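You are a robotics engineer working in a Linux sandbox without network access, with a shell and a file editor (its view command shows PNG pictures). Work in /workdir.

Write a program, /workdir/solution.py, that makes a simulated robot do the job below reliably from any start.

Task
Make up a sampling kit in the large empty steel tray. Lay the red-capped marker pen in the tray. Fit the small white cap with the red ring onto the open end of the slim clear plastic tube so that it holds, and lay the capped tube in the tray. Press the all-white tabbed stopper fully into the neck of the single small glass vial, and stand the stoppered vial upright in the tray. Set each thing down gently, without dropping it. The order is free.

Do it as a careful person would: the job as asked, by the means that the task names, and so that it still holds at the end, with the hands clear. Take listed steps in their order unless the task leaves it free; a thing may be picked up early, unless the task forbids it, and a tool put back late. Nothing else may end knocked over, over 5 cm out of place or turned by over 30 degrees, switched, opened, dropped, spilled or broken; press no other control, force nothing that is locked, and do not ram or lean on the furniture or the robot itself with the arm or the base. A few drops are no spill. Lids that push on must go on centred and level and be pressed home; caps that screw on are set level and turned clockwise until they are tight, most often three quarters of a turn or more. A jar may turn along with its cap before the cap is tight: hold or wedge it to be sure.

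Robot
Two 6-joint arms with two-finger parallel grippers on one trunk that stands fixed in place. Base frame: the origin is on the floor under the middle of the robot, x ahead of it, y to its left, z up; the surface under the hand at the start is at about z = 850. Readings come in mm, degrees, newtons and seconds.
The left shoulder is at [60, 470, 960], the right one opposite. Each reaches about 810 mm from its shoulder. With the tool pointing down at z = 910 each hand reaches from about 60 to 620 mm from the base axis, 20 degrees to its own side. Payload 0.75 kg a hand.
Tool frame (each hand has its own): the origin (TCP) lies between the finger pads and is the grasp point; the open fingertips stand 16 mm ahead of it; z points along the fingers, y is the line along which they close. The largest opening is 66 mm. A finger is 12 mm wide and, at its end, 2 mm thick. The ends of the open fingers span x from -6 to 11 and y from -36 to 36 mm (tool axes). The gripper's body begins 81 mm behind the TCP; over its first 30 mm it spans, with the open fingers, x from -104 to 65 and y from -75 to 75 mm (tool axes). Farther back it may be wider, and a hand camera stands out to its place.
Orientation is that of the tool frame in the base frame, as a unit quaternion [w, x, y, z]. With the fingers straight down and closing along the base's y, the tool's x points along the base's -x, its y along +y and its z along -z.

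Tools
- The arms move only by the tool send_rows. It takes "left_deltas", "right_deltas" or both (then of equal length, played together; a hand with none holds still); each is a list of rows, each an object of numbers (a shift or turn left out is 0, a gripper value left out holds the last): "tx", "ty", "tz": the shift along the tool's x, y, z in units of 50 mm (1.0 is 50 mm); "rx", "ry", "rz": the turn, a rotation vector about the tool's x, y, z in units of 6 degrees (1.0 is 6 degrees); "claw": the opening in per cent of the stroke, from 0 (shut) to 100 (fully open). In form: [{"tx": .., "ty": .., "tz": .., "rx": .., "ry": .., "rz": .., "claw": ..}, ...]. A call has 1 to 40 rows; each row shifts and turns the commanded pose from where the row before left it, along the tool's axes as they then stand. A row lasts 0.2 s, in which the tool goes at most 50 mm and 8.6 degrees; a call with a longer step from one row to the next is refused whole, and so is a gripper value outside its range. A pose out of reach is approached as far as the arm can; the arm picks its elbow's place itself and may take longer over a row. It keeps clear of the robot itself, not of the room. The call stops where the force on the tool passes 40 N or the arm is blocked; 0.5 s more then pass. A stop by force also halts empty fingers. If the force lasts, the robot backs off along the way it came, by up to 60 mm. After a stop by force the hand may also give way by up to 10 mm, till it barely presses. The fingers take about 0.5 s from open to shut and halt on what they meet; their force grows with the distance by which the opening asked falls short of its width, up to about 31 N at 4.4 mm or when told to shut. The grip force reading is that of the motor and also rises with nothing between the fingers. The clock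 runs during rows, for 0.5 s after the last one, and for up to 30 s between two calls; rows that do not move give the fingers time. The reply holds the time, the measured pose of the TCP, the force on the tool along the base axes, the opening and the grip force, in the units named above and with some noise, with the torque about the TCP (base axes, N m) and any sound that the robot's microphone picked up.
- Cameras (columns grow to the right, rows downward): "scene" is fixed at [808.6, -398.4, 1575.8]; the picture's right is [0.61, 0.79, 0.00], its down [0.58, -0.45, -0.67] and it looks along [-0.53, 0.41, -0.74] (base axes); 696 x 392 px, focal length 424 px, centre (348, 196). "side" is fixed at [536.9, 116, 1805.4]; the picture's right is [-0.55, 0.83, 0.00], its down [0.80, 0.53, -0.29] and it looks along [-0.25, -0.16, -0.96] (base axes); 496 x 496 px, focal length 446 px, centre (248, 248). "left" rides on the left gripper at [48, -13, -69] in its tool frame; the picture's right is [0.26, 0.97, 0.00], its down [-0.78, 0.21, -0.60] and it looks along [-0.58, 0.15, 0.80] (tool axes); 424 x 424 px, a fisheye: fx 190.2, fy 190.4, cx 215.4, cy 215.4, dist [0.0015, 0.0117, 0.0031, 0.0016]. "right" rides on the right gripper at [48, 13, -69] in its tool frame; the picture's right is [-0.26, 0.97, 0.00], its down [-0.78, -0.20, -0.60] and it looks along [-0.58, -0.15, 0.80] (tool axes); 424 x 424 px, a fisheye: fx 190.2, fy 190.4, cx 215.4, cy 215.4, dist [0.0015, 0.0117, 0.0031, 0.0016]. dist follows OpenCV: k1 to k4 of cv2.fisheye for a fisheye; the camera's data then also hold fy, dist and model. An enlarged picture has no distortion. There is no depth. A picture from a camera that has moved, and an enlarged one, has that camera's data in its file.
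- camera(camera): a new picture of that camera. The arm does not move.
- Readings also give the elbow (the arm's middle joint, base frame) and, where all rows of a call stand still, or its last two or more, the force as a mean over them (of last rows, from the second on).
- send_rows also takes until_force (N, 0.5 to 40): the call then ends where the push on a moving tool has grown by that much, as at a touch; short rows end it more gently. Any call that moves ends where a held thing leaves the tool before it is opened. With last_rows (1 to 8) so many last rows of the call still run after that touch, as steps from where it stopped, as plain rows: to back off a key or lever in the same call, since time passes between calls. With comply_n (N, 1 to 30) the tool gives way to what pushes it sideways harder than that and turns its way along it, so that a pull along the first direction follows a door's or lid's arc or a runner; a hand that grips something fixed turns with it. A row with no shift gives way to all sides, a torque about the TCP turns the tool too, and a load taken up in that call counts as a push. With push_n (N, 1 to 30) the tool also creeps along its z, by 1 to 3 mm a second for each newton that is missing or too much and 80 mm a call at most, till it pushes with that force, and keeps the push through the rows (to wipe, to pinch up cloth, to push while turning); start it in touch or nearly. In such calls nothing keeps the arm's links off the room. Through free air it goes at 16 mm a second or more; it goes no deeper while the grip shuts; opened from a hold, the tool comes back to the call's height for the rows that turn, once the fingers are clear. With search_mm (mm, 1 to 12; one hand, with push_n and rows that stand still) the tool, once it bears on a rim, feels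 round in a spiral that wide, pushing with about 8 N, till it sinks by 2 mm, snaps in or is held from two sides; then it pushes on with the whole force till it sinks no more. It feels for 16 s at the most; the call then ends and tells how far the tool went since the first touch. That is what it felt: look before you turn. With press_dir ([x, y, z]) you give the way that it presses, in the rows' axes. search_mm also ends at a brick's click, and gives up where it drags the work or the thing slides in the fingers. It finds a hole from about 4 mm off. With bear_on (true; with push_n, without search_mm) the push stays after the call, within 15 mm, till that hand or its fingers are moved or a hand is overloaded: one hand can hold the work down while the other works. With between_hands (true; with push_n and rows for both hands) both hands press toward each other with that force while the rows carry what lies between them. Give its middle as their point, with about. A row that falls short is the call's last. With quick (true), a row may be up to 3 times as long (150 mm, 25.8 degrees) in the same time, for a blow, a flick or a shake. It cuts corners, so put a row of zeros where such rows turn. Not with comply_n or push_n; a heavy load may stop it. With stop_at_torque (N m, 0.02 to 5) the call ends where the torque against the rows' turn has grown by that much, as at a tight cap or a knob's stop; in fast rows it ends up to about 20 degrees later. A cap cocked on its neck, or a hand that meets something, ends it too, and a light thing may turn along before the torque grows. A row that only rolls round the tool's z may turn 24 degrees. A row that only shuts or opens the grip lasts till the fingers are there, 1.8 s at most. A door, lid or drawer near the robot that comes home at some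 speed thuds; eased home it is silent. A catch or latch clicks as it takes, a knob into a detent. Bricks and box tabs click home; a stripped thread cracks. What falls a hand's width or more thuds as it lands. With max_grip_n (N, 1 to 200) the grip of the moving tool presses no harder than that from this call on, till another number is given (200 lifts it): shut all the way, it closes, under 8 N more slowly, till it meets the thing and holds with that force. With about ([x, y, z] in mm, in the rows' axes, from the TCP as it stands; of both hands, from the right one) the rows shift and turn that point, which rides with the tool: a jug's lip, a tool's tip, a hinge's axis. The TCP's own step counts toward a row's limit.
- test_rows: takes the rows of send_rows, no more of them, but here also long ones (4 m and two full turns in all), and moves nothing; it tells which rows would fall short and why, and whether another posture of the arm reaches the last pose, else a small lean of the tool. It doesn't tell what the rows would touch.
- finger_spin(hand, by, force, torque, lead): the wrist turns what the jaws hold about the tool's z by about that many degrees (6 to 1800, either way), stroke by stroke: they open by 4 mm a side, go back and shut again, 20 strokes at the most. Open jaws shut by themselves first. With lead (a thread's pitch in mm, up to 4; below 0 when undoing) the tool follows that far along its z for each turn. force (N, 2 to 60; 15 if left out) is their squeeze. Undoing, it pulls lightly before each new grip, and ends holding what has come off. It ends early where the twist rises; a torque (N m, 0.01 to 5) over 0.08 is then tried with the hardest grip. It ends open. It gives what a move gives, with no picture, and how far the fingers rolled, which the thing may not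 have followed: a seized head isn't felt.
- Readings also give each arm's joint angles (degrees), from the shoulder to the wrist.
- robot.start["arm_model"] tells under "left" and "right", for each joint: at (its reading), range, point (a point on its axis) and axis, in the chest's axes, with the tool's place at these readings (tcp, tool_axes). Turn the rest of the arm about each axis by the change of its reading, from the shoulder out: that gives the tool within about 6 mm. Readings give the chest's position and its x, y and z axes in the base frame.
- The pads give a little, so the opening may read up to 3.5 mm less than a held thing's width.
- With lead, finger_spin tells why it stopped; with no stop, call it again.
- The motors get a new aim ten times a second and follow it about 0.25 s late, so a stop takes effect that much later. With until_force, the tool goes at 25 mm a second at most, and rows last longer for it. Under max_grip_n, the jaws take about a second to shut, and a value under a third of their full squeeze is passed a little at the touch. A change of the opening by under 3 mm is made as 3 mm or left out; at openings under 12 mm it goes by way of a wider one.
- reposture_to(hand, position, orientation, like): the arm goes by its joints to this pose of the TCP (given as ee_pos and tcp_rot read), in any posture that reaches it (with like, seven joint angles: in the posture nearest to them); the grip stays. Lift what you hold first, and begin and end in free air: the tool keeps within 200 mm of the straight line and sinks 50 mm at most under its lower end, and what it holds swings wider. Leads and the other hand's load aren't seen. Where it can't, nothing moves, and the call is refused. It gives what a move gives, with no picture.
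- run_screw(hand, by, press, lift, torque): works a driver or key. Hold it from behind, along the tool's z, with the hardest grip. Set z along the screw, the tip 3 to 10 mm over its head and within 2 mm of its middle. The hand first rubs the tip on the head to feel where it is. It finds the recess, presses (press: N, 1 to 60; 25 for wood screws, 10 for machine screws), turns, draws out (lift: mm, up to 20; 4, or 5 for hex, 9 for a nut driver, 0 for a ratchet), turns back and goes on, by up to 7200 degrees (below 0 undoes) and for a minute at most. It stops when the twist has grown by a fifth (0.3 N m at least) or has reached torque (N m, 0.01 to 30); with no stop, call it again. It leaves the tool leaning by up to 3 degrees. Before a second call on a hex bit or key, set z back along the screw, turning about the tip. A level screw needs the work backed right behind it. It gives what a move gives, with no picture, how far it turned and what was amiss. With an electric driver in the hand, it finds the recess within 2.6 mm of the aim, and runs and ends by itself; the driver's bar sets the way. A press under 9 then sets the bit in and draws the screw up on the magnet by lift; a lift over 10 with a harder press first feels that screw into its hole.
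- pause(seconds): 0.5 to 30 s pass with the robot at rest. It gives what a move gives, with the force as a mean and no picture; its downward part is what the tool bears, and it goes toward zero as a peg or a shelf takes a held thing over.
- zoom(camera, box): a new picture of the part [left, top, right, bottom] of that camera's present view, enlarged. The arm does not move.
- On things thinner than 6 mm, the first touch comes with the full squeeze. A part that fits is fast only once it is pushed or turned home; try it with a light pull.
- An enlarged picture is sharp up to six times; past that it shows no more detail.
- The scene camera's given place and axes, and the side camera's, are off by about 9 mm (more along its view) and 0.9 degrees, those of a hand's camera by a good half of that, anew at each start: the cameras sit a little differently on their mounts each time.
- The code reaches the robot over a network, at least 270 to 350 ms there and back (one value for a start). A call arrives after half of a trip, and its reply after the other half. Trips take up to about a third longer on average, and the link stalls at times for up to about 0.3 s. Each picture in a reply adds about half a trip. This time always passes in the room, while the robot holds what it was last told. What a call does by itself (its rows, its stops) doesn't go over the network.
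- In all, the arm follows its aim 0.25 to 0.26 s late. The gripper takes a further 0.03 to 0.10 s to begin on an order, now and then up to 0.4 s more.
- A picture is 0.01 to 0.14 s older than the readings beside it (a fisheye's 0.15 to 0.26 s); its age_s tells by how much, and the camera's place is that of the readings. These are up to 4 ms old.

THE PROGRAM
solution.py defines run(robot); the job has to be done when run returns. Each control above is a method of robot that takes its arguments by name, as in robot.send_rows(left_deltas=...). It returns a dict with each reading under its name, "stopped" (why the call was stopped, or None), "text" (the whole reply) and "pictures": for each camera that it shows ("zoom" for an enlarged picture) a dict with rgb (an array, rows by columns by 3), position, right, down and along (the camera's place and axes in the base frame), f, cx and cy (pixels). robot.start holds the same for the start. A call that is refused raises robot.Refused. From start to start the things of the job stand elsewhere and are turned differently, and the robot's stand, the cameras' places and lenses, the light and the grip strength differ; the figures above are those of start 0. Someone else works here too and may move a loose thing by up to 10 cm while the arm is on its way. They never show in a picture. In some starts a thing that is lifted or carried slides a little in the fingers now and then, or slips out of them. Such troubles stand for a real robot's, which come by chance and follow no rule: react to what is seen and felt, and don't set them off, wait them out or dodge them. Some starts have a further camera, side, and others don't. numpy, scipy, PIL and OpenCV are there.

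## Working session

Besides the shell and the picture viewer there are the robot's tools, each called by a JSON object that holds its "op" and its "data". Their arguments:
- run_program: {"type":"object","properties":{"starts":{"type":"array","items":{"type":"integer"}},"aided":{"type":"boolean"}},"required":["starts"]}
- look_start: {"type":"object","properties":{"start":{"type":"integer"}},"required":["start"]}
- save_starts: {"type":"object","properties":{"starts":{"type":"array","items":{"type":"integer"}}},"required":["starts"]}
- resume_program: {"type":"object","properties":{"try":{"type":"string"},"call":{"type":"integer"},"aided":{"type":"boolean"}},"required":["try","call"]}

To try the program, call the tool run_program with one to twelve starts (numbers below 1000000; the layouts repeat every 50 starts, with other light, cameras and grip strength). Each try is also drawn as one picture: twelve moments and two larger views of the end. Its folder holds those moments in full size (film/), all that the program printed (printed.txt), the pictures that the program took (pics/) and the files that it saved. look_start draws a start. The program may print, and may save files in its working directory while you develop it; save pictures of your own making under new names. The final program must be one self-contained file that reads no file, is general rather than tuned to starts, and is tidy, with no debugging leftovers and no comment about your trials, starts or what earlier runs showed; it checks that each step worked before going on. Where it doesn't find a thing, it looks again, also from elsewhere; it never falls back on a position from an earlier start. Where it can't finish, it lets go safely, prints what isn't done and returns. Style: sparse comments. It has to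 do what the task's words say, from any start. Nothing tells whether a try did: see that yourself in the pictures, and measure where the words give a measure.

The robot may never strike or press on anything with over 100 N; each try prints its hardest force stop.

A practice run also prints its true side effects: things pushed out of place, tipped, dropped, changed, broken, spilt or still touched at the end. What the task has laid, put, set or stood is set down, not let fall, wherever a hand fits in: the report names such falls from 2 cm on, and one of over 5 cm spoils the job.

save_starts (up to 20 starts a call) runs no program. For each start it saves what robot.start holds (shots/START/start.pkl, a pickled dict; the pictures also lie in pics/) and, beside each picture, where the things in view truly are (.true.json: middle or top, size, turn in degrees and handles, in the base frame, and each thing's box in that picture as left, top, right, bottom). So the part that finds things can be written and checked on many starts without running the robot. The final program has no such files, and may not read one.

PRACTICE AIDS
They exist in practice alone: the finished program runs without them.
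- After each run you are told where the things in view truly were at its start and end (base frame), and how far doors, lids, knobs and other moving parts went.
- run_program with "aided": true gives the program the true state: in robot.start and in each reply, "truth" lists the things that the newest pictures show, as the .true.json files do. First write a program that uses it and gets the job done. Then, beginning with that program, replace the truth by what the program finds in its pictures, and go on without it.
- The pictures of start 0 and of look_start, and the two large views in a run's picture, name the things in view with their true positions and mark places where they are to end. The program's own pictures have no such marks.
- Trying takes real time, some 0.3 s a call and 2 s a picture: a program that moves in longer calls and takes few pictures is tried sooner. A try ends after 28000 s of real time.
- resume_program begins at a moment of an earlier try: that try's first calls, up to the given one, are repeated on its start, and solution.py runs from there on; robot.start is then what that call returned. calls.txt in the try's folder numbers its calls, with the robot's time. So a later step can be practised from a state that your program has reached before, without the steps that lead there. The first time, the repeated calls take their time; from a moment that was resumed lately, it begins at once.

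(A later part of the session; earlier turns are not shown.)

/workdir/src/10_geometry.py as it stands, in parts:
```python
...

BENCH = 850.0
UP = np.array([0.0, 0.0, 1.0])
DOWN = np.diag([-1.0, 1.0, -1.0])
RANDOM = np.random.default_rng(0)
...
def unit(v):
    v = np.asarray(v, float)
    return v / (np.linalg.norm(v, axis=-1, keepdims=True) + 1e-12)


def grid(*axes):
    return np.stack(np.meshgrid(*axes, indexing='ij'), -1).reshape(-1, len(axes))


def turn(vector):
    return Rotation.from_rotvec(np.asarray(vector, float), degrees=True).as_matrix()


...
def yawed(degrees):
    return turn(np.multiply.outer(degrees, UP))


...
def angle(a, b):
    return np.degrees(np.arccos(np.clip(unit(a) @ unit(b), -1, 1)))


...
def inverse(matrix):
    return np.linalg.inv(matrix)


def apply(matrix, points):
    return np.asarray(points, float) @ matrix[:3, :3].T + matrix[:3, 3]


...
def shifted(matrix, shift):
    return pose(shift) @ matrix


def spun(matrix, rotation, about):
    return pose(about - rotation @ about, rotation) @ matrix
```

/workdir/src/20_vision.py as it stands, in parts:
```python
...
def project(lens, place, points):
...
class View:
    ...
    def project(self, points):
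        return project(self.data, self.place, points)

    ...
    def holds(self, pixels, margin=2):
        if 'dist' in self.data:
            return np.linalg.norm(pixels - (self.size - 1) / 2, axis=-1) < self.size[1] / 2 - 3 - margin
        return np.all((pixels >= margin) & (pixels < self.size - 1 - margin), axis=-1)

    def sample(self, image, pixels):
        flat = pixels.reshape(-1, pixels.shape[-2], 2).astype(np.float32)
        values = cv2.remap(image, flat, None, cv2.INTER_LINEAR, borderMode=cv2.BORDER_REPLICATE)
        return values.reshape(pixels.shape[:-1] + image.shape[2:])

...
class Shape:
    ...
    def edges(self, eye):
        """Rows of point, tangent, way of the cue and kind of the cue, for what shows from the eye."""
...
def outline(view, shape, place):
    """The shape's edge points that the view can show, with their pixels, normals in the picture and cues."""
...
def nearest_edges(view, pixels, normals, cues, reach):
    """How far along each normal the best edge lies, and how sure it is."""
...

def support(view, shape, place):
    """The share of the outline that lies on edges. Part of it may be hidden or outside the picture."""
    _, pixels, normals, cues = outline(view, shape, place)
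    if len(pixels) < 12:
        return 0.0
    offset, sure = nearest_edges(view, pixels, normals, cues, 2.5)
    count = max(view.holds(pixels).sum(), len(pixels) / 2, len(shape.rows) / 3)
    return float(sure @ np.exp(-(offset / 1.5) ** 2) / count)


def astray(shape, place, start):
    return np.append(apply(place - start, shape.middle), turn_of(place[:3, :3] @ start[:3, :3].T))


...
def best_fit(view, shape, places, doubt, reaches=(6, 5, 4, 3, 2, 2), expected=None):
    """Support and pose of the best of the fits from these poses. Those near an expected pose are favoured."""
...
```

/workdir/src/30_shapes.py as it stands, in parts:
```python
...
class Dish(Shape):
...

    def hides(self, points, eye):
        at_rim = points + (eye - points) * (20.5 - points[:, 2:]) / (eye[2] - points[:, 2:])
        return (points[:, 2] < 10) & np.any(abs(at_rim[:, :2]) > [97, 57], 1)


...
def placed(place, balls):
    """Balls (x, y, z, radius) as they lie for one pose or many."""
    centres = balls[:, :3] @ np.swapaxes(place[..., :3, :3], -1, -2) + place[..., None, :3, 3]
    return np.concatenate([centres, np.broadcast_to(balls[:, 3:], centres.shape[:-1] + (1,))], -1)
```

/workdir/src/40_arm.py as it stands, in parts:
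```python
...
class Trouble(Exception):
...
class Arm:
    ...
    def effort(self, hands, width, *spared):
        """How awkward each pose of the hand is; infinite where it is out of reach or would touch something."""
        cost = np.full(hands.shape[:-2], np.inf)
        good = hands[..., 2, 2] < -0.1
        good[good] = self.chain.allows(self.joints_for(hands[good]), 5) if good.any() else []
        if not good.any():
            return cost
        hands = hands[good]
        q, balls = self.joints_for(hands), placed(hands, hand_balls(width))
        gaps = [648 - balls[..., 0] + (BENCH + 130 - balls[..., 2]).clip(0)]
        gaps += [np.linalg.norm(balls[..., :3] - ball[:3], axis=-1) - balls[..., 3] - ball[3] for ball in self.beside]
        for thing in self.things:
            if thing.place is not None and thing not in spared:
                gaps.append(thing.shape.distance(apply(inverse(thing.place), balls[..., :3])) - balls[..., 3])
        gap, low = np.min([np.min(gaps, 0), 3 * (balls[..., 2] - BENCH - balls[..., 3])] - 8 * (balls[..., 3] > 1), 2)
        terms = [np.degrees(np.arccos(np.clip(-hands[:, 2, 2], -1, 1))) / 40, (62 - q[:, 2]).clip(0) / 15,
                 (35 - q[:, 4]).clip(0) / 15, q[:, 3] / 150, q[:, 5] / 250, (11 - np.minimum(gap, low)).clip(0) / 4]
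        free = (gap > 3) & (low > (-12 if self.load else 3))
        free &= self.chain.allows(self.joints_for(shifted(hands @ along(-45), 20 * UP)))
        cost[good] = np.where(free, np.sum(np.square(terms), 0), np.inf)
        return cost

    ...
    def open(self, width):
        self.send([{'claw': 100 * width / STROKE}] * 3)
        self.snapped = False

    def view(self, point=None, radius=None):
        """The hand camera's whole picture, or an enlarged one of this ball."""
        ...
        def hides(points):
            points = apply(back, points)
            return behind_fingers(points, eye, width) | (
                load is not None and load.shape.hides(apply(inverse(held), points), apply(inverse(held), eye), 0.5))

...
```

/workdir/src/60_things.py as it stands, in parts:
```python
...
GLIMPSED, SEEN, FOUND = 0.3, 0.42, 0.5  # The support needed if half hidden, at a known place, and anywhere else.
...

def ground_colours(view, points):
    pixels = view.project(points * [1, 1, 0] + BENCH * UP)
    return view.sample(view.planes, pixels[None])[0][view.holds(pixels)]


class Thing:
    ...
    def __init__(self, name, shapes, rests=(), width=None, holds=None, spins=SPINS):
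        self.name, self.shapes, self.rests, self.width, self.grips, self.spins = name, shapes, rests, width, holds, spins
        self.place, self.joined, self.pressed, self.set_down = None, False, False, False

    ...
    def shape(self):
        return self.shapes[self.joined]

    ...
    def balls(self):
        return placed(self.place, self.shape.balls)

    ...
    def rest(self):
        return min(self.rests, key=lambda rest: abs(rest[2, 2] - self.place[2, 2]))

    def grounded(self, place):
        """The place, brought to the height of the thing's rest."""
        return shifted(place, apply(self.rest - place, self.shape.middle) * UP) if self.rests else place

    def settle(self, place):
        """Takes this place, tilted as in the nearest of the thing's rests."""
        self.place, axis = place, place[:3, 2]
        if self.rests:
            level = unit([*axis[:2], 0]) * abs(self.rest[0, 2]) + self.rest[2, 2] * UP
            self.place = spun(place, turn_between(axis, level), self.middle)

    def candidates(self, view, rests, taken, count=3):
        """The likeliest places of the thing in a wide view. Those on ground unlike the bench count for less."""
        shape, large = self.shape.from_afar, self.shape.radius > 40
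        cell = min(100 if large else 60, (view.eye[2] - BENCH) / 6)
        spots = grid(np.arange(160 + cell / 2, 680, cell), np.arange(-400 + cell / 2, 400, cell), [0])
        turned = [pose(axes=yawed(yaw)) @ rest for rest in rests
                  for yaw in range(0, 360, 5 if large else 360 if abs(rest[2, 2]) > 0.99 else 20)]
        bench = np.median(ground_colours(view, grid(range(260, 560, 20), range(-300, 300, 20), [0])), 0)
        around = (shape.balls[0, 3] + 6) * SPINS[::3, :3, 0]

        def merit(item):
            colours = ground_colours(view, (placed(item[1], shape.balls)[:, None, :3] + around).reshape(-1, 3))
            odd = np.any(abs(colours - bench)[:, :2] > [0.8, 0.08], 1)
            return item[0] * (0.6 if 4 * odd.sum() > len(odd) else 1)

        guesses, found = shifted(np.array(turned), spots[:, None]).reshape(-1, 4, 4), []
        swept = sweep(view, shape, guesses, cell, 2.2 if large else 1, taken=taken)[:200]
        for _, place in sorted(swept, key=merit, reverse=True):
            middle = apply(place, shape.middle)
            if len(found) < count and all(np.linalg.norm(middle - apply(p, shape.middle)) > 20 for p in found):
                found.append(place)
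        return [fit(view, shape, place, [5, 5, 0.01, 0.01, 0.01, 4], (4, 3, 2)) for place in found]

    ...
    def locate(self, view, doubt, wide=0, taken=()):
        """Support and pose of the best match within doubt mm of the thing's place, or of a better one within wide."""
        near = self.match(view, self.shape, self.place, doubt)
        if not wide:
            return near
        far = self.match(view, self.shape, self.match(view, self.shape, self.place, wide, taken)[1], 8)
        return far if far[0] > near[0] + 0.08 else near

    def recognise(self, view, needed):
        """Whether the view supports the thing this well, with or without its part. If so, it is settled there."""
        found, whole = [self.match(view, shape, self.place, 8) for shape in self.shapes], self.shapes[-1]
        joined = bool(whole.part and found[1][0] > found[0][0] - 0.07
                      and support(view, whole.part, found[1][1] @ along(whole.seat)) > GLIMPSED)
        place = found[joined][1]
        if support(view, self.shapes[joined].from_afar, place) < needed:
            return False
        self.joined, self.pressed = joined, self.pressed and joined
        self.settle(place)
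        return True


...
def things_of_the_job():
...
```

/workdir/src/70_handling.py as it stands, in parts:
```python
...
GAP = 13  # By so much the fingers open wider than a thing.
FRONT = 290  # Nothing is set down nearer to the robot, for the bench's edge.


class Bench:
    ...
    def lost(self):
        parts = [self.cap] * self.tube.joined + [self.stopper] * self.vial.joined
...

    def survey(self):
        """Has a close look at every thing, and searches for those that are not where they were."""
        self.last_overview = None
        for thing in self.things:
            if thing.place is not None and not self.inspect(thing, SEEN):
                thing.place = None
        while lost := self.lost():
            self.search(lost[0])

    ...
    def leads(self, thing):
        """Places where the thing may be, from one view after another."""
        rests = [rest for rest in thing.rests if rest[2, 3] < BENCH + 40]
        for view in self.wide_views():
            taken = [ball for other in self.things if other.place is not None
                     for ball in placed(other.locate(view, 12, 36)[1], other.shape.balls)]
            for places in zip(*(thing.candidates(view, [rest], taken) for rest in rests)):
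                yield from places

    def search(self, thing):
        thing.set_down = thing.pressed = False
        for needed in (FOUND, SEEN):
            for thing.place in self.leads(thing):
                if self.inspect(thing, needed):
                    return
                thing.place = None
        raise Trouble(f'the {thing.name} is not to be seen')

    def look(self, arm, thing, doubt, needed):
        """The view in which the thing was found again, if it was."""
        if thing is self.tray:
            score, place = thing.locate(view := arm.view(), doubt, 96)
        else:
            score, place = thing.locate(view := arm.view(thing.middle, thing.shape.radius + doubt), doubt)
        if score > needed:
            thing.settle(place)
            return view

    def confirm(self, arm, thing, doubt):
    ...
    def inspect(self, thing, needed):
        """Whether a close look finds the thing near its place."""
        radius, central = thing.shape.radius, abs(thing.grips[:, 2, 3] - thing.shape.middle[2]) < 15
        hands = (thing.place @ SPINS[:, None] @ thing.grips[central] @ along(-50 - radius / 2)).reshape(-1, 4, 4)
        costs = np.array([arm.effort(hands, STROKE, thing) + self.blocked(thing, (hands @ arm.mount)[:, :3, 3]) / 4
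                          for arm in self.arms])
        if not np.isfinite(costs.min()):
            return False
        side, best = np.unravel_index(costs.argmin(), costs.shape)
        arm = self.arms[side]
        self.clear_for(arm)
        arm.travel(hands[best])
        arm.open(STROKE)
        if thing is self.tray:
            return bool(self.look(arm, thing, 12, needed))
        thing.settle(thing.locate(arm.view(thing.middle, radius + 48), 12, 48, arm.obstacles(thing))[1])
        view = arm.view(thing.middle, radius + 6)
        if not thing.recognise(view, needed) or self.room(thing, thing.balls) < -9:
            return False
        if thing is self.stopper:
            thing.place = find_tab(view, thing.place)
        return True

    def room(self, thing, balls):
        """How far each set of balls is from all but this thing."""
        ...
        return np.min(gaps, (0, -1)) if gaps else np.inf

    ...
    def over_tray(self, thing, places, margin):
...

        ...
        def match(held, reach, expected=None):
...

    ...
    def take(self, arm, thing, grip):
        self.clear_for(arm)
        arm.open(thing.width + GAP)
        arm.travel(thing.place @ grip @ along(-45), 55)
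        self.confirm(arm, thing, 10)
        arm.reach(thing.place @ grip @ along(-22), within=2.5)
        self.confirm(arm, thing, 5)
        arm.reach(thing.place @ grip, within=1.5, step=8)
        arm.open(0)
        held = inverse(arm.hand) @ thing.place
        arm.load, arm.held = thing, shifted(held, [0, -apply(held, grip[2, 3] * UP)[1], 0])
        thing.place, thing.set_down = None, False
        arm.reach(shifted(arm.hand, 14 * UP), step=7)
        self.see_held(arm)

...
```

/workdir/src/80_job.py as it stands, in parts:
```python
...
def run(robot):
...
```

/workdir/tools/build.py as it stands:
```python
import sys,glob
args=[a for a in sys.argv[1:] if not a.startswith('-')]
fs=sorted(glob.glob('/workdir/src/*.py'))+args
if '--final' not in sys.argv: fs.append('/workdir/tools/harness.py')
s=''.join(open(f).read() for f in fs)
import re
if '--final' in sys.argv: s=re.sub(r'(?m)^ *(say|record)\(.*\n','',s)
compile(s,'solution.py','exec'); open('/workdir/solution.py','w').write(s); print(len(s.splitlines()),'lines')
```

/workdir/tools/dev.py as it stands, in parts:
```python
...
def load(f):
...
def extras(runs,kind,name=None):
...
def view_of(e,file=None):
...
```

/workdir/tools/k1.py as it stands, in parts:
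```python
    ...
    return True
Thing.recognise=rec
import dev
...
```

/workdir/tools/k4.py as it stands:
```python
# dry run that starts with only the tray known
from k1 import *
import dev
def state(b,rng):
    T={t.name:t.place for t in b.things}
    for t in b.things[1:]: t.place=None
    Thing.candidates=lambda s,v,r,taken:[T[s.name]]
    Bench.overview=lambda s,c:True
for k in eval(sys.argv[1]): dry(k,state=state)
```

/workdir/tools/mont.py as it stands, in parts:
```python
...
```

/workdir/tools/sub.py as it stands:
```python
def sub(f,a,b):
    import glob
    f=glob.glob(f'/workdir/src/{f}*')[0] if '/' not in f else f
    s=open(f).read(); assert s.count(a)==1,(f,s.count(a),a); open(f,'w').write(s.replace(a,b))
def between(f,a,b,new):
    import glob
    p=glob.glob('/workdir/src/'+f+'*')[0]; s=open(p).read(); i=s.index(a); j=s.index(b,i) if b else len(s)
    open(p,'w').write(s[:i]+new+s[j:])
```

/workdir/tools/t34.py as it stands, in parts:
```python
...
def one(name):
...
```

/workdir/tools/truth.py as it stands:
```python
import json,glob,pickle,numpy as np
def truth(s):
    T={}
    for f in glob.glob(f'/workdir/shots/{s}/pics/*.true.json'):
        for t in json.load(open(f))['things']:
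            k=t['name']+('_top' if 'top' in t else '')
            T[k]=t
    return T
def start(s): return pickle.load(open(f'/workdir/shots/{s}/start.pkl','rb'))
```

```bash
cd /workdir; python3 - <<'E'
import sys; sys.path.insert(0,'tools')
from sub import sub, between
between('20','def support(','def astray','''def support(view, shape, place):
    """The share of the outline that lies on edges. Part of it may be hidden, but no stretch of it may be missing."""
    points, pixels, normals, cues = outline(view, shape, place)
    if len(pixels) < 12:
        return 0.0
    offset, sure = nearest_edges(view, pixels, normals, cues, 2.5)
    found, seen = sure * np.exp(-(offset / 1.5) ** 2), view.holds(pixels)
    stretch = np.round((points - apply(place, shape.middle)) @ place[:3, 2] / 48)
    shares = [found[part].mean() + 0.2 for k in (-1, 0, 1) if (part := seen & (stretch == k)).sum() > 15]
    return min([found.sum() / max(seen.sum(), len(pixels) / 2, len(shape.rows) / 3), *shares])


''')
sub('60',"self.place, self.joined, self.pressed, self.set_down = None, False, False, False",
 "self.place, self.joined, self.pressed, self.set_down, self.propped = None, False, False, False, False")
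sub('60',"        return min(self.rests, key=lambda rest: abs(rest[2, 2] - self.place[2, 2]))",
 "        return self.place if self.propped else min(self.rests, key=lambda rest: abs(rest[2, 2] - self.place[2, 2]))")
sub('60',"abs(self.rest[0, 2]) + self.rest[2, 2] * UP","np.hypot(*self.rest[:2, 2]) + self.rest[2, 2] * UP")
sub('60',"""            colours = ground_colours(view, (placed(item[1], shape.balls)[:, None, :3] + around).reshape(-1, 3))
""","""            points, back = (placed(item[1], shape.balls)[:, None, :3] + around).reshape(-1, 3), inverse(item[1])
            points[:, 2] = BENCH
            colours = colours_at(view, points[~shape.hides(apply(back, points), apply(back, view.eye), 3)])
""")
sub('60',"""def ground_colours(view, points):
    pixels = view.project(points * [1, 1, 0] + BENCH * UP)
    return view.sample(view.planes, pixels[None])[0][view.holds(pixels)]
""","""def colours_at(view, points):
    pixels = view.project(points)
    return view.planes[tuple(pixels[view.holds(pixels)].astype(int).T[::-1])]
""")
sub('60',"ground_colours(view, grid(range(260, 560, 20), range(-300, 300, 20), [0]))","colours_at(view, grid(range(260, 560, 20), range(-300, 300, 20), [BENCH]))")
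sub('30',"    def hides(self, points, eye):\n        at_rim","    def hides(self, points, eye, margin=0):\n        at_rim")
between('60',"        far = self.match(view, self.shape, self.match(","    def recognise",'''        starts = [spun(self.place, yawed(yaw), self.middle) for yaw in ([0] if self.upright else [0, 180])]
        far = max((self.match(view, self.shape, self.match(view, self.shape, start, wide, taken)[1], 8)
                   for start in starts), key=lambda found: found[0])
        return far if far[0] > near[0] + 0.08 else near

    def prop(self, view):
        """Takes a raised place, as across the tray's rim, if that shows clearly better."""
        across, sight = unit(np.cross(UP, self.place[:3, 2])), view.eye - self.middle
        guesses = [shifted(spun(self.place, turn(pitch * across), self.middle), rise * sight / sight[2])
                   for pitch, rise in ((-12, 13), (0, 20), (12, 13))]
        score, place = best_fit(view, self.shape, guesses, [8, 8, 6, 4, 4, 4], (12, 8, 6, 4, 3, 2))
        if score > self.match(view, self.shape, self.place, 8)[0] + 0.12:
            self.place, self.propped, self.set_down = place, True, False

''')
sub('70',"""        view = arm.view(thing.middle, radius + 6)
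""","""        view = arm.view(thing.middle, radius + 6)
        if radius > 40 and self.room(thing, thing.balls) < -3:
            thing.prop(view)
""")
sub('70',"thing.place, thing.set_down = None, False\n        arm.reach","thing.forget()\n        arm.reach")
sub('60',"    def grounded(self","    def forget(self):\n        self.place, self.set_down, self.propped = None, False, False\n\n    def grounded(self")
between('70',"            if thing.place is not None and not self.inspect(thing, SEEN):","        while lost",'''            if thing.place is not None:
                self.check(thing, SEEN)
''')
between('70',"    def search(self, thing):","    def look(",'''    def search(self, thing):
        thing.pressed = False
        for needed in (FOUND, SEEN):
            for thing.place in self.leads(thing):
                if self.check(thing, needed):
                    return
        raise Trouble(f'the {thing.name} is not to be seen')

    def check(self, thing, needed):
        """Whether a close look finds the thing near its place. If not, or if the look fails, it counts as lost."""
        found = False
        try:
            found = self.inspect(thing, needed)
        finally:
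            if not found:
                thing.forget()
        return found

''')
sub('70','''        """Whether a close look finds the thing near its place."""
        radius, central''','''        radius, central''')
sub('70',"""                yield from places
""","""                yield from (place for place in places if thing is self.tray or self.over_tray(thing, place, 10)
                            or placed(place, thing.shape.balls)[:, 0].max() < BACK - 10)
""")
sub('40',"gaps = [648 - balls[..., 0] + (BENCH + 130 - balls[..., 2]).clip(0)]","gaps = [BACK - balls[..., 0] + (BENCH + 100 - balls[..., 2]).clip(0) / 2]")
sub('10',"BENCH = 850.0\n","BENCH = 850.0\nFRONT, BACK = 290, 648  # The bench's edge lies before the one x, other gear stands behind the other.\n")
sub('70',"FRONT = 290  # Nothing is set down nearer to the robot, for the bench's edge.\n","")
E
cd tools; cat > t38.py <<'E'
from dev import *
from multiprocessing import Pool
def one(run):
    out=[]
    for e in extras([run],'look'):
        if e['name'] not in('marker','tube') or not e['truth'] or not e['file']: continue
        tag=str(e['args'][-1])
        if tag not in('48','rec'): continue
        t=[t for t in things_of_the_job() if t.name==e['name']][0]; t.joined=e['shape']=='CAPPED'; t.place=e['prior']
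        err=lambda p: apply(p,[0,0,-52*(e['name']=='tube')])-e['truth']['centre']
        if np.linalg.norm(err(e['prior']))>80 or ('036_start29' in run and e['call']>730): continue
        v=view_of(e)
        if tag=='48':
            s,p=t.locate(v,12,48)
            if np.linalg.norm(err(p))>22 or np.linalg.norm(err(e['place']))>22: out.append('%s %d %s wide old %.2f %s new %.2f %s tilt %d'%(run[8:],e['call'],t.name,e['score'],err(e['place']).round(),s,err(p).round(),e['truth']['tilt']))
        else:
            t.prop(v)
            if t.propped or e['truth']['tilt'] in range(6,30): out.append('%s %d %s PROP %s %.2f %s tilt %.0f/%d'%(run[8:],e['call'],t.name,t.propped,support(v,t.shape,t.place),err(t.place).round(),angle(t.place[:3,2],UP),e['truth']['tilt']))
    return out
runs=sorted(glob.glob('../runs/03[56]_start*'))
with Pool(2) as P:
    for o in P.imap(one,runs,1): o and print('\n'.join(o),flush=True)
E
time timeout 570 python3 t38.py
```

```text
035_start24 273 marker PROP False 0.77 [ 1. -3. -1.] tilt 90/18
035_start24 375 marker PROP False 0.72 [ 1. -1. -0.] tilt 90/18
035_start24 492 marker PROP False 0.49 [-4. -3. -1.] tilt 90/18
035_start24 563 marker PROP False 0.60 [-4. -3. -1.] tilt 90/18
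035_start24 642 marker PROP False 0.50 [-4. -3. -1.] tilt 90/18
035_start24 715 marker PROP False 0.55 [-4. -3. -1.] tilt 90/18
036_start24 64 marker wide old 0.61 [20. 33.  0.] new 0.82 [ 1. -2. -0.] tilt 0
036_start28 64 marker wide old 0.62 [-31.  33.   0.] new 0.82 [-6.  3. -0.] tilt 0
036_start28 162 marker wide old 0.63 [32. -5.  0.] new 0.86 [-7. -1.  0.] tilt 0
036_start28 258 marker wide old 0.61 [-46.   7.   0.] new 0.85 [-7.  3. -1.] tilt 0
036_start29 63 marker wide old 0.61 [  8. -50.   0.] new 0.84 [  8. -11.  -0.] tilt 0
036_start29 143 marker wide old 0.59 [-33.  -7.   0.] new 0.81 [ 7. -8. -0.] tilt 0
036_start29 227 marker wide old 0.58 [-33. -13.   0.] new 0.80 [  7. -10.  -0.] tilt 0
036_start29 314 marker wide old 0.63 [42.  9.  0.] new 0.86 [ 7. -9. -0.] tilt 0
036_start29 399 marker wide old 0.59 [-32. -18.   0.] new 0.81 [  7. -10.  -0.] tilt 0
036_start29 465 marker wide old 0.40 [ -9.  29. -13.] new 0.53 [  3.  -8. -13.] tilt 10
036_start29 466 marker PROP False 0.12 [ -9.  29. -13.] tilt 90/10
036_start29 497 marker wide old 0.43 [-10.  28. -12.] new 0.52 [  7. -24. -12.] tilt 10
036_start29 498 marker PROP False 0.22 [-10.  28. -12.] tilt 90/10
036_start29 501 marker wide old 0.56 [ 16. -65. -12.] new 0.56 [ 16. -65. -12.] tilt 10
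036_start29 502 marker PROP False 0.14 [ 16. -65. -12.] tilt 90/10
036_start29 523 marker PROP True 0.71 [  1. -10.  -3.] tilt 79/10
036_start29 526 marker wide old 0.41 [ -9.  29. -13.] new 0.57 [  9. -28. -13.] tilt 10
036_start29 527 marker PROP False 0.12 [ -9.  29. -13.] tilt 90/10
036_start29 530 marker wide old 0.51 [  8. -24. -13.] new 0.51 [  8. -24. -13.] tilt 10
036_start29 531 marker PROP True 0.80 [  1. -10.  -2.] tilt 80/10
036_start29 540 marker PROP True 0.71 [  1. -10.  -3.] tilt 79/10
036_start29 543 marker wide old 0.41 [ -9.  29. -13.] new 0.53 [  4.  -8. -14.] tilt 10
036_start29 544 marker PROP False 0.10 [ -9.  29. -13.] tilt 90/10
036_start29 557 marker PROP True 0.73 [  1. -10.  -2.] tilt 79/10
036_start29 560 marker wide old 0.43 [-10.  29. -13.] new 0.53 [  4.  -8. -14.] tilt 10
036_start29 561 marker PROP False 0.14 [-10.  29. -13.] tilt 90/10
036_start29 612 marker wide old 0.18 [ -1.  77. -13.] new 0.18 [ -1.  77. -13.] tilt 10
036_start29 613 marker PROP False 0.08 [ -1.  77. -13.] tilt 90/10
036_start29 624 marker PROP False 0.27 [ -4.  13. -13.] tilt 90/10
036_start29 646 marker PROP False 0.10 [  9. -59. -13.] tilt 90/10
036_start29 655 marker wide old 0.49 [  2.  -9. -13.] new 0.19 [-14. -14. -13.] tilt 10
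036_start29 656 marker PROP True 0.71 [  1. -10.  -2.] tilt 80/10
036_start29 660 marker PROP True 0.71 [  1. -10.  -3.] tilt 79/10
036_start29 663 marker wide old 0.42 [ -9.  29. -13.] new 0.56 [  8. -24. -13.] tilt 10
036_start29 664 marker PROP False 0.12 [ -9.  29. -13.] tilt 90/10
036_start29 667 marker wide old 0.51 [  8. -24. -13.] new 0.51 [  8. -24. -13.] tilt 10
036_start29 668 marker PROP True 0.72 [  2. -12.  -3.] tilt 80/10
036_start29 679 marker wide old 0.44 [ -4.  12. -13.] new 0.54 [ 13. -41. -13.] tilt 10
036_start29 680 marker PROP False 0.21 [ -4.  12. -13.] tilt 90/10
036_start29 683 marker wide old 0.49 [  4. -23.  -9.] new 0.49 [  4. -23.  -9.] tilt 10
036_start29 684 marker PROP True 0.75 [  2. -11.  -3.] tilt 79/10
036_start29 705 marker PROP True 0.71 [  1. -10.  -3.] tilt 79/10
036_start29 708 marker wide old 0.50 [  3.  -9. -13.] new 0.56 [  8. -25. -13.] tilt 10
036_start29 709 marker PROP False 0.17 [  3.  -9. -13.] tilt 90/10
036_start29 712 marker wide old 0.51 [  8. -23. -13.] new 0.51 [  8. -23. -13.] tilt 10
036_start29 713 marker PROP True 0.79 [  1. -10.  -2.] tilt 80/10
036_start29 722 marker PROP True 0.69 [  1. -10.  -2.] tilt 80/10
036_start29 725 marker wide old 0.42 [ -9.  29. -14.] new 0.53 [  4.  -8. -14.] tilt 10
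036_start29 726 marker PROP False 0.10 [ -9.  29. -14.] tilt 90/10
036_start70 519 marker PROP False 0.43 [ 1.  6. -1.] tilt 90/18
real	2m55.109s
user	5m1.873s
sys	0m1.124s
```

```bash
cd /workdir/tools; sed -i 's/^Thing.recognise=rec/Thing.recognise=rec; Thing.prop=lambda s,v:LOGS.append("PROP")/' k1.py; time timeout 400 python3 t34.py 036_start24 036_start28 036_start29 036_start70 033_start17 033_start20; timeout 170 python3 k4.py "[13,19,20,28]"
```

```text
036_start24 [('tray', [27, 74, 187, 456, 86]), ('marker', [22, 57, 174, 643, 608]), ('cap', [32, 188, 211, 174, 136]), ('vial', [31, 36, 624, 197, 307]), ('stopper', [35, 356, 333, 652, 337]), ('tube', [215, 11, 436, 357, 364])]
036_start28 [('tray', [20, 41, 73, 74, 67]), ('marker', [25, 63, 10, 237, 262]), ('cap', [21, 227, 109, 279, 197]), ('vial', [20, 7, 143, 93, 288]), ('stopper', [18, 417, 235, 624, 121]), ('tube', [22, 85, 108, 144, 163])]
036_start29 [('tray', [14, 37, 57, 316, 86]), ('marker', [21, 53, 226, 239, 244]), ('cap', [21, 243, 207, 511, 157]), ('vial', [17, 143, 561, 177, 279]), ('stopper', [19, 640, 311, 619, 213]), ('tube', [17, 10, 227, 477, 50])]
036_start70 [('tray', [8, 19, 60, 69, 93]), ('marker', [16, 55, 267, 281, 71]), ('cap', [16, 286, 238, 135, 128]), ('vial', [15, 171, 634, 395, 322]), ('stopper', [16, 339, 329, 289, 417]), ('tube', [16, 44, 476, 278, 314])]
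033_start17 [('tray', [23, 17, 65, 82, 166]), ('marker', [36, 37, 61, 110, 308]), ('cap', [27, 244, 155, 22, 175]), ('vial', [24, 82, 181, 501, 78]), ('stopper', [23, 265, 152, 185, 553]), ('tube', [395, 415, 349, 433, 358])]
033_start20 [('tray', [33, 15, 75, 24, 64]), ('marker', [20, 31, 675, 613, 233]), ('cap', [29, 258, 181, 245, 273]), ('vial', [38, 171, 72, 365, 531]), ('stopper', [39, 521, 211, 329, 302]), ('tube', [473, 25, 309, 394, 451])]
13 ok 17s l:marker r:marker 5 r:cap 0 l:tube 1 r:tube 5 r:stopper 0 r:vial 1 | high {'marker': 42, 'cap': 153, 'tube': 40, 'stopper': 70, 'vial': 37}
19 ok 17s l:marker r:marker 2 r:cap 0 l:tube 1 r:tube 2 r:stopper 0 r:vial l:vial 3 | high {'marker': 40, 'cap': 153, 'tube': 37, 'stopper': 70, 'vial': 37}
20 ok 16s l:marker r:marker 2 r:cap 0 l:tube 1 r:tube 2 r:stopper 0 r:vial 2 | high {'marker': 39, 'cap': 153, 'tube': 41, 'stopper': 71, 'vial': 36}
28 ok 12s l:marker 3 r:cap LIMIT take cap left [-37.  54.  32.  -3.  79.  14.] 0 l:tube 1 l:tube 2 r:stopper 0 r:vial 3 | high {'marker': 37, 'cap': 129, 'tube': 42, 'stopper': 70, 'vial': 37}
real	3m5.333s
user	5m57.236s
sys	0m3.271s
```

```bash
cd /workdir; python3 tools/build.py; python3 - <<'E'
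import pickle,glob,numpy as np
for r in sorted(glob.glob('/workdir/runs/03[356]_start*/log.pkl')):
    L=pickle.load(open(r,'rb')); last=None; out=[]
    for i,l in enumerate(L):
        for t in l[2].get('truth') or []:
            if t['name']=='steel instrument tray' and 'centre' in t:
                c=np.array(t['centre'][:2])
                if last is not None and abs(c-last).max()>1.5: out.append((i,(c-last).tolist()))
                last=c
    if out: print(r[14:-8],out)
E
grep "^#3[0-9][0-9] \|^#[45][0-9][0-9] " runs/036_start70/diag.txt | grep "plan\|sink" | cut -c1-150
```

```text
1567 lines
036_start28 [(129, [-2.0, 2.0]), (231, [-2.0, 2.0])]
036_start70 [(204, [-2.0, 1.0])]
#300 t778 sink r 22 left 4.5 n 13 miss [ 0.14 -0.02] max 0.7 push 8.0 [ 2.8  4.8 14.6]
#304 t788 plan tube 3.9 left False -> [333.  34. 856.] tilt 15 False
#332 t852 sink l 5 left 12.4 n 22 miss [-0.94 -0.11] max 1.5 push 5.1 [  9.3 -17.2  13.6]
#335 t856 plan tube 2.5 right [334.  36. 857.] tilt 29 -> [ 579. -108.  857.] tilt 29 True
#350 t891 plan tube 2.3 right False -> [ 579. -108.  856.] tilt 29 True
#378 t953 sink r 5 left 11.4 n 22 miss [ 0.06 -0.49] max 1.2 push 5.0 [ 7.6  4.6 11.8]
#381 t957 plan stopper 0.2 right [ 329. -275.  860.] tilt 0 -> [ 510. -242.  924.] tilt 0 True
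#392 t978 plan stopper 0.3 right False -> [ 510. -241.  924.] tilt 1 True
#425 t1045 sink r 6 left 1.4 n 24 miss [0.43 0.19] max 1.4 push 6.9 [ 1.4  0.6 11.7]
#461 t1116 sink r 12 left 6.9 n 25 miss [ 0.43 -0.35] max 0.6 push 12.7 [-4.1 -1.9 18.1]
#462 t1118 plan vial 4.9 right [ 511. -239.  870.] tilt 40 -> [564.   8. 871.] tilt 40 True
#473 t1143 plan vial 3.9 right False -> [559.   8. 871.] tilt 39 True
#506 t1212 sink r 5 left 11.1 n 25 miss [0.56 0.36] max 1.7 push 5.3 [9.8 9.9 9.3]
```

{"op": "run_program", "data": {"starts": [74,78,79,50,53,57,61,63], "aided": true}}

```text
start 74: the program ran to its end; ended at 1291 s after 509 calls; force stops 0; side effects: none; picture: runs/037_start74/film.png
truly, at the start (base frame, mm): marker pen middle [473.0, 155.0, 859.0], turned -119.0 degrees; steel instrument tray top [504.0, -137.0, 851.0], turned 95.0 degrees; plastic reservoir tube middle [298.0, 22.0, 859.0], turned -91.0 degrees; white tabbed stopper middle [283.0, -296.0, 860.0], turned -154.0 degrees; vial neck top [366.0, -277.0, 882.0], turned -5.0 degrees; empty glass vial middle [366.0, -277.0, 872.0], turned -5.0 degrees; red-ringed cap middle [250.0, -100.0, 864.0], turned -90.0 degrees; steel instrument tray middle [504.0, -137.0, 861.0], turned 95.0 degrees; front carton flap middle [747.0, -460.0, 1168.0], turned to 104.0 degrees (shut 0.0, open 180.0)
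truly, at the end (base frame, mm): marker pen middle [481.0, -150.0, 860.0], turned -81.0 degrees; steel instrument tray top [504.0, -137.0, 851.0], turned 95.0 degrees; plastic reservoir tube middle [528.0, -163.0, 861.0], turned -176.0 degrees; white tabbed stopper middle [503.0, -66.0, 894.0], turned 161.0 degrees; vial neck top [503.0, -66.0, 884.0], turned -6.0 degrees; empty glass vial middle [503.0, -66.0, 874.0], turned -6.0 degrees; steel instrument tray middle [504.0, -137.0, 861.0], turned 95.0 degrees; red-ringed cap middle [523.0, -104.0, 862.0], turned 5.0 degrees
truly, parts that move: front carton flap turns from 0 (shut) to 180 (open) degrees: 104 at the start, 104 to 104 on the way, 104 at the end; lab balance tare button slides from 0 (shut) to 2 (open) mm: -0 at the start, -0 to -0 on the way, -0 at the end; lab balance side door slides from 0 (shut) to 108 (open) mm: 0 at the start, 0 to 0 on the way, 0 at the end; back carton flap turns from 0 (shut) to 180 (open) degrees: 104 at the start, 104 to 104 on the way, 104 at the end
The kit is made up.

start 78: the program ran to its end; ended at 1145 s after 439 calls; force stops 0; side effects: none; picture: runs/037_start78/film.png
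truly, at the start (base frame, mm): marker pen middle [383.0, 211.0, 859.0], turned -50.0 degrees; steel instrument tray top [568.0, 29.0, 851.0], turned -59.0 degrees; plastic reservoir tube middle [348.0, 122.0, 859.0], turned -91.0 degrees; white tabbed stopper middle [286.0, -234.0, 860.0], turned 25.0 degrees; vial neck top [369.0, -114.0, 882.0], turned -166.0 degrees; empty glass vial middle [369.0, -114.0, 872.0], turned -166.0 degrees; red-ringed cap middle [300.0, 0.0, 864.0], turned -90.0 degrees; steel instrument tray middle [568.0, 29.0, 861.0], turned -59.0 degrees
truly, at the end (base frame, mm): marker pen middle [537.0, 24.0, 860.0], turned -62.0 degrees; steel instrument tray top [568.0, 29.0, 851.0], turned -59.0 degrees; plastic reservoir tube middle [582.0, 46.0, 861.0], turned -144.0 degrees; white tabbed stopper middle [602.0, -30.0, 894.0], turned 62.0 degrees; vial neck top [602.0, -30.0, 884.0], turned -100.0 degrees; empty glass vial middle [602.0, -30.0, 874.0], turned -100.0 degrees
truly, parts that move: lab balance tare button slides from 0 (shut) to 2 (open) mm: -0 at the start, -0 to -0 on the way, -0 at the end; lab balance side door slides from 0 (shut) to 108 (open) mm: 0 at the start, 0 to 0 on the way, 0 at the end; front carton flap turns from 0 (shut) to 180 (open) degrees: 104 at the start, 104 to 104 on the way, 104 at the end; back carton flap turns from 0 (shut) to 180 (open) degrees: 104 at the start, 104 to 104 on the way, 104 at the end
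The kit is made up.

start 79: the program ran to its end; ended at 1468 s after 512 calls; force stops 0; side effects: none; picture: runs/037_start79/film.png
truly, at the start (base frame, mm): marker pen middle [422.0, 326.0, 859.0], turned 92.0 degrees; steel instrument tray top [452.0, 78.0, 851.0], turned 104.0 degrees; plastic reservoir tube middle [298.0, 122.0, 859.0], turned -91.0 degrees; white tabbed stopper middle [278.0, -197.0, 860.0], turned 121.0 degrees; vial neck top [449.0, -126.0, 882.0], turned -6.0 degrees; empty glass vial middle [449.0, -126.0, 872.0], turned -6.0 degrees; red-ringed cap middle [250.0, 0.0, 864.0], turned -90.0 degrees; steel instrument tray middle [452.0, 78.0, 861.0], turned 104.0 degrees; lab balance tare button middle [691.0, 220.0, 911.0], slid to -0.0 (shut 0.0, open 2.0)
truly, at the end (base frame, mm): marker pen middle [470.0, 93.0, 860.0], turned 105.0 degrees; steel instrument tray top [452.0, 78.0, 851.0], turned 104.0 degrees; plastic reservoir tube middle [426.0, 72.0, 861.0], turned -172.0 degrees; white tabbed stopper middle [461.0, 4.0, 894.0], turned 167.0 degrees; vial neck top [461.0, 4.0, 884.0], turned 58.0 degrees; empty glass vial middle [461.0, 4.0, 874.0], turned 58.0 degrees; red-ringed cap middle [418.0, 130.0, 862.0], turned 8.0 degrees; steel instrument tray middle [452.0, 78.0, 861.0], turned 104.0 degrees
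truly, parts that move: lab balance tare button slides from 0 (shut) to 2 (open) mm: -0 at the start, -0 to -0 on the way, -0 at the end; lab balance side door slides from 0 (shut) to 108 (open) mm: 0 at the start, 0 to 0 on the way, 0 at the end; front carton flap turns from 0 (shut) to 180 (open) degrees: 104 at the start, 104 to 104 on the way, 104 at the end; back carton flap turns from 0 (shut) to 180 (open) degrees: 104 at the start, 104 to 104 on the way, 104 at the end
Starting over: the looks at the tray do not agree.
Starting over: the looks at the tray do not agree.
The kit is made up.

start 50: the program ran to its end; ended at 1116 s after 437 calls; force stops 0; side effects: none; picture: runs/037_start50/film.png
truly, at the start (base frame, mm): marker pen middle [444.0, 230.0, 859.0], turned 2.0 degrees; steel instrument tray top [542.0, -21.0, 851.0], turned -36.0 degrees; plastic reservoir tube middle [348.0, 72.0, 859.0], turned -91.0 degrees; white tabbed stopper middle [356.0, -288.0, 860.0], turned 42.0 degrees; vial neck top [453.0, -295.0, 882.0], turned -68.0 degrees; empty glass vial middle [453.0, -295.0, 872.0], turned -68.0 degrees; red-ringed cap middle [300.0, -50.0, 864.0], turned -90.0 degrees; steel instrument tray middle [542.0, -21.0, 861.0], turned -36.0 degrees
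truly, at the end (base frame, mm): marker pen middle [519.0, -25.0, 860.0], turned -33.0 degrees; steel instrument tray top [542.0, -21.0, 851.0], turned -36.0 degrees; plastic reservoir tube middle [535.0, 14.0, 861.0], turned 58.0 degrees; white tabbed stopper middle [577.0, -89.0, 894.0], turned 124.0 degrees; vial neck top [577.0, -88.0, 884.0], turned -24.0 degrees; empty glass vial middle [577.0, -88.0, 874.0], turned -24.0 degrees
truly, parts that move: lab balance tare button slides from 0 (shut) to 2 (open) mm: -0 at the start, -0 to -0 on the way, -0 at the end; lab balance side door slides from 0 (shut) to 108 (open) mm: 0 at the start, 0 to 0 on the way, 0 at the end; front carton flap turns from 0 (shut) to 180 (open) degrees: 104 at the start, 104 to 104 on the way, 104 at the end; back carton flap turns from 0 (shut) to 180 (open) degrees: 104 at the start, 104 to 104 on the way, 104 at the end
The kit is made up.

start 53: the program ran to its end; ended at 1119 s after 438 calls; force stops 0; side effects: none; picture: runs/037_start53/film.png
truly, at the start (base frame, mm): marker pen middle [440.0, 155.0, 859.0], turned -9.0 degrees; steel instrument tray top [515.0, 5.0, 851.0], turned -8.0 degrees; plastic reservoir tube middle [298.0, 72.0, 859.0], turned -91.0 degrees; white tabbed stopper middle [248.0, -263.0, 860.0], turned 17.0 degrees; vial neck top [463.0, -173.0, 882.0], turned -117.0 degrees; empty glass vial middle [463.0, -173.0, 872.0], turned -117.0 degrees; red-ringed cap middle [250.0, -50.0, 864.0], turned -90.0 degrees; steel instrument tray middle [515.0, 5.0, 861.0], turned -8.0 degrees
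truly, at the end (base frame, mm): marker pen middle [511.0, 15.0, 860.0], turned -15.0 degrees; steel instrument tray top [515.0, 5.0, 851.0], turned -8.0 degrees; plastic reservoir tube middle [501.0, -23.0, 861.0], turned -108.0 degrees; white tabbed stopper middle [580.0, -30.0, 894.0], turned 85.0 degrees; vial neck top [580.0, -31.0, 884.0], turned -75.0 degrees; empty glass vial middle [580.0, -31.0, 874.0], turned -75.0 degrees
truly, parts that move: lab balance tare button slides from 0 (shut) to 2 (open) mm: -0 at the start, -0 to -0 on the way, -0 at the end; lab balance side door slides from 0 (shut) to 108 (open) mm: 0 at the start, 0 to 0 on the way, 0 at the end; front carton flap turns from 0 (shut) to 180 (open) degrees: 104 at the start, 104 to 104 on the way, 104 at the end
The kit is made up.

start 57: the program ran to its end; ended at 5728 s after 2831 calls; force stops 0; side effects: none; picture: runs/037_start57/film.png
truly, at the start (base frame, mm): marker pen middle [233.0, 206.0, 859.0], turned -119.0 degrees; steel instrument tray top [464.0, -89.0, 851.0], turned 88.0 degrees; plastic reservoir tube middle [298.0, 72.0, 859.0], turned -91.0 degrees; white tabbed stopper middle [275.0, -314.0, 860.0], turned 69.0 degrees; vial neck top [412.0, -277.0, 882.0], turned 9.0 degrees; empty glass vial middle [412.0, -277.0, 872.0], turned 9.0 degrees; red-ringed cap middle [250.0, -50.0, 864.0], turned -90.0 degrees; steel instrument tray middle [464.0, -89.0, 861.0], turned 88.0 degrees; lab balance tare button middle [691.0, 170.0, 911.0], slid to -0.0 (shut 0.0, open 2.0)
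truly, at the end (base frame, mm): marker pen middle [488.0, -83.0, 859.0], turned 91.0 degrees; steel instrument tray top [462.0, -89.0, 851.0], turned 87.0 degrees; plastic reservoir tube middle [441.0, -96.0, 861.0], turned 180.0 degrees; white tabbed stopper middle [323.0, -309.0, 860.0], turned 48.0 degrees; vial neck top [417.0, -254.0, 882.0], turned 39.0 degrees; empty glass vial middle [417.0, -254.0, 872.0], turned 39.0 degrees; steel instrument tray middle [462.0, -89.0, 861.0], turned 87.0 degrees; red-ringed cap middle [442.0, -37.0, 862.0], turned 1.0 degrees
truly, parts that move: lab balance tare button slides from 0 (shut) to 2 (open) mm: -0 at the start, -0 to -0 on the way, -0 at the end; lab balance side door slides from 0 (shut) to 108 (open) mm: 0 at the start, 0 to 0 on the way, 0 at the end; front carton flap turns from 0 (shut) to 180 (open) degrees: 104 at the start, 104 to 104 on the way, 104 at the end
Starting over: the marker is not where it was.
Starting over: the stopper does not go in.
Starting over: the stopper does not go in.
Starting over: the stopper does not go in.
Starting over: the stopper does not go in.
Starting over: the stopper does not go in.
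Starting over: the stopper does not go in.
Starting over: the stopper does not go in.
Starting over: the stopper does not go in.
Starting over: the stopper does not go in.
Starting over: the stopper does not go in.
Starting over: the stopper does not go in.
Not done: put the stopper in the vial; press the stopper home; stand the vial in the tray

start 61: the program ran to its end; ended at 1330 s after 521 calls; force stops 0; side effects: none; picture: runs/037_start61/film.png
truly, at the start (base frame, mm): marker pen middle [407.0, 242.0, 859.0], turned -128.0 degrees; steel instrument tray top [540.0, -41.0, 851.0], turned -127.0 degrees; plastic reservoir tube middle [348.0, 72.0, 859.0], turned -91.0 degrees; white tabbed stopper middle [306.0, -132.0, 860.0], turned 95.0 degrees; vial neck top [433.0, -215.0, 882.0], turned -21.0 degrees; empty glass vial middle [433.0, -215.0, 872.0], turned -21.0 degrees; red-ringed cap middle [300.0, -50.0, 864.0], turned -90.0 degrees; steel instrument tray middle [540.0, -41.0, 861.0], turned -127.0 degrees
truly, at the end (base frame, mm): marker pen middle [515.0, -42.0, 860.0], turned -130.0 degrees; steel instrument tray top [540.0, -41.0, 851.0], turned -127.0 degrees; plastic reservoir tube middle [556.0, -59.0, 861.0], turned -40.0 degrees; white tabbed stopper middle [553.0, 33.0, 894.0], turned 129.0 degrees; vial neck top [553.0, 32.0, 884.0], turned 36.0 degrees; empty glass vial middle [553.0, 32.0, 874.0], turned 36.0 degrees; red-ringed cap middle [518.0, -104.0, 862.0], turned 139.0 degrees
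truly, parts that move: lab balance tare button slides from 0 (shut) to 2 (open) mm: -0 at the start, -0 to -0 on the way, -0 at the end; lab balance side door slides from 0 (shut) to 108 (open) mm: 0 at the start, 0 to 0 on the way, 0 at the end; front carton flap turns from 0 (shut) to 180 (open) degrees: 104 at the start, 104 to 104 on the way, 104 at the end; third drawer slides from 0 (shut) to 455 (open) mm: 0 at the start, 0 to 0 on the way, 0 at the end
The kit is made up.

start 63: the program ran to its end; ended at 1222 s after 483 calls; force stops 0; side effects: none; picture: runs/037_start63/film.png
truly, at the start (base frame, mm): marker pen middle [395.0, 185.0, 859.0], turned 104.0 degrees; steel instrument tray top [582.0, -135.0, 851.0], turned -82.0 degrees; plastic reservoir tube middle [348.0, 72.0, 859.0], turned -91.0 degrees; white tabbed stopper middle [426.0, -164.0, 860.0], turned -27.0 degrees; vial neck top [397.0, -250.0, 882.0], turned -32.0 degrees; empty glass vial middle [397.0, -250.0, 872.0], turned -32.0 degrees; red-ringed cap middle [300.0, -50.0, 864.0], turned -90.0 degrees; steel instrument tray middle [582.0, -135.0, 861.0], turned -82.0 degrees
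truly, at the end (base frame, mm): marker pen middle [560.0, -127.0, 860.0], turned -99.0 degrees; steel instrument tray top [581.0, -135.0, 851.0], turned -82.0 degrees; plastic reservoir tube middle [603.0, -145.0, 861.0], turned -4.0 degrees; white tabbed stopper middle [562.0, -214.0, 894.0], turned 2.0 degrees; vial neck top [563.0, -215.0, 884.0], turned 2.0 degrees; empty glass vial middle [563.0, -215.0, 874.0], turned 2.0 degrees; red-ringed cap middle [600.0, -204.0, 862.0], turned 177.0 degrees
truly, parts that move: lab balance tare button slides from 0 (shut) to 2 (open) mm: -0 at the start, -0 to -0 on the way, -0 at the end; lab balance side door slides from 0 (shut) to 108 (open) mm: 0 at the start, 0 to 0 on the way, 0 at the end; front carton flap turns from 0 (shut) to 180 (open) degrees: 104 at the start, 104 to 104 on the way, 104 at the end; back carton flap turns from 0 (shut) to 180 (open) degrees: 104 at the start, 104 to 104 on the way, 104 at the end
The kit is made up.
```

```bash
cd /workdir; python3 tools/d.py 037_start57 | cut -c1-170 | head -50; grep "^#[0-9]* t[0-9]* \(cal\|fingers\)" runs/037_start79/diag.txt | cut -c1-200
```

```text
== 037_start57
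#51 t211 cal True 14 max 2.0
#85 t347 ['lay the marker in th #89 t368 look l marker (10) 0.04 moved [-0.7 -0.3 -0. ] err [-82. 34.7 -0.1] tilt 90.0/179
#89 t368 TROUBLE the marker is not where it was
#100 t401 look l marker (48) 0.57 moved [ 68.8 -63.6 0.3] err [-12.5 -28.6 0.3] tilt 90.0/179
#176 t585 held r marker w15.7 far0.55 0.63 moved [-0.6 -3. 0.4] [ 0.8 0.1 -1.5] err [ 3.9 6.5 -1.3] tilt 91.7/166
#204 t646 ['cap the tube'] #214 t669 held r cap w16.6 far0.61 0.63 moved [-0.2 -3.2 0.3] [0.7 0.6 1.1] err [ 3.9 6.6 -2.4] tilt 1.2/1
#227 t703 meeting left [332.17 -83.01 954. ] tilt 74 cam down [-47. 56. 62. -85. 64. 113.] [54. 35. 62. -2. 85. 37.]
#278 sink r 6 left 0.2 n 18
#290 t834 SOUND snap
#293 sink r 22 left 4.8 n 15
#297 t850 ['lay the tube in the  #338 t949 held r tube w16.9 far0.46 0.53 moved [-2.5 -3.1 -2. ] [1.3 3.4 0.2] err [ 3.2 7.5 -1.3] tilt 93.8/92
#362 t1003 ['put the stopper in t #372 t1025 held r stopper w17.9 far0.69 0.69 moved [-0.2 -3.4 0.7] [ 0.3 -1.4 1.2] err [ 8.4 6.3 -1.6] tilt 1.1/1
#398 sink r 6 left 6.3 n 17
#419 sink r 6 left 9.4 n 14
#446 sink r 6 left 5.5 n 20
#471 sink r 6 left 6.3 n 18
#494 sink r 6 left 9.8 n 16
#516 sink r 6 left 9.3 n 15
#539 sink r 6 left 10.4 n 16
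#540 t1340 TROUBLE the stopper does not go in
#591 t1446 held r stopper w16.5 far0.65 0.66 moved [-0.3 -3.4 0.2] [ 2. -1.7 0.8] err [ 8.9 6.7 -1.6] tilt 2.4/1
#615 sink r 6 left 8.3 n 15
#638 sink r 6 left 9.5 n 15
#662 sink r 6 left 9.2 n 17
#685 sink r 6 left 9.2 n 16
#709 sink r 6 left 8.3 n 17
#733 sink r 6 left 9.6 n 17
#756 sink r 6 left 9.0 n 16
#757 t1755 TROUBLE the stopper does not go in
#805 t1856 held r stopper w17.8 far0.59 0.59 moved [-0.4 -3.2 0.6] [ 0.9 -1.3 0.7] err [ 9.3 6.7 -1.2] tilt 1.4/0
#830 sink r 6 left 6.3 n 17
#856 sink r 6 left 6.0 n 19
#881 sink r 6 left 6.4 n 18
#906 sink r 6 left 5.9 n 18
#930 sink r 6 left 8.6 n 16
#957 sink r 6 left 8.7 n 20
#984 sink r 6 left 8.8 n 20
#985 t2194 TROUBLE the stopper does not go in
#1035 t2298 held r stopper w17.9 far0.67 0.67 moved [-0.6 -3.4 0.7] [ 0.9 -1. 1.1] err [ 8.2 6.6 -1.3] tilt 1.1/1
#1062 sink r 6 left 4.7 n 19
#1090 sink r 6 left 4.9 n 21
#1117 sink r 6 left 5.3 n 20
#1145 sink r 6 left 4.8 n 21
#1170 sink r 6 left 5.7 n 18
#1195 sink r 6 left 8.8 n 18
#1223 sink r 6 left 5.7 n 21
#1224 t2650 TROUBLE the stopper does not go in
#1276 t2758 held r stopper w17.4 far0.66 0.66 moved [-1. -3.7 0.9] [ 2.9 -1.7 1.3] err [ 8.6 7. -1.6] tilt 3.4/2
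#1302 sink r 6 left 6.9 n 18
#3 t2 fingers left 0.94 [ 8.13 -2.89 -0.24]
#4 t2 fingers right 0.96 [ 5.49 -1.36 -0.81]
#53 t206 cal False 12 [0.6 0.9 1.3 1.4 0.9 1.5 1.1 3.4 3.7 3.8 1.5 1.4] [10.55 -0.27  1.23]
#56 t218 fingers left 0.92 [-0.07 -0.04 -0.04]
#57 t218 fingers right 0.96 [ 0.01  0.02 -0.15]
#107 t434 cal False 12 [0.6 0.7 1.3 1.2 1.1 1.4 0.9 0.9 6.8 1.8 1.2 2.1] [10.59 -0.95  1.09]
#110 t445 fingers left 0.91 [ 0.02  0.03 -0.01]
#111 t445 fingers right 0.96 [ 0. -0. -0.]
#162 t653 cal True 13 [0.6 1.4 0.7 1.8 0.9 1.1 2.1 1.7 2.  1.6 2.2 4.1 2.5] [11.26  0.25  1.59]
```

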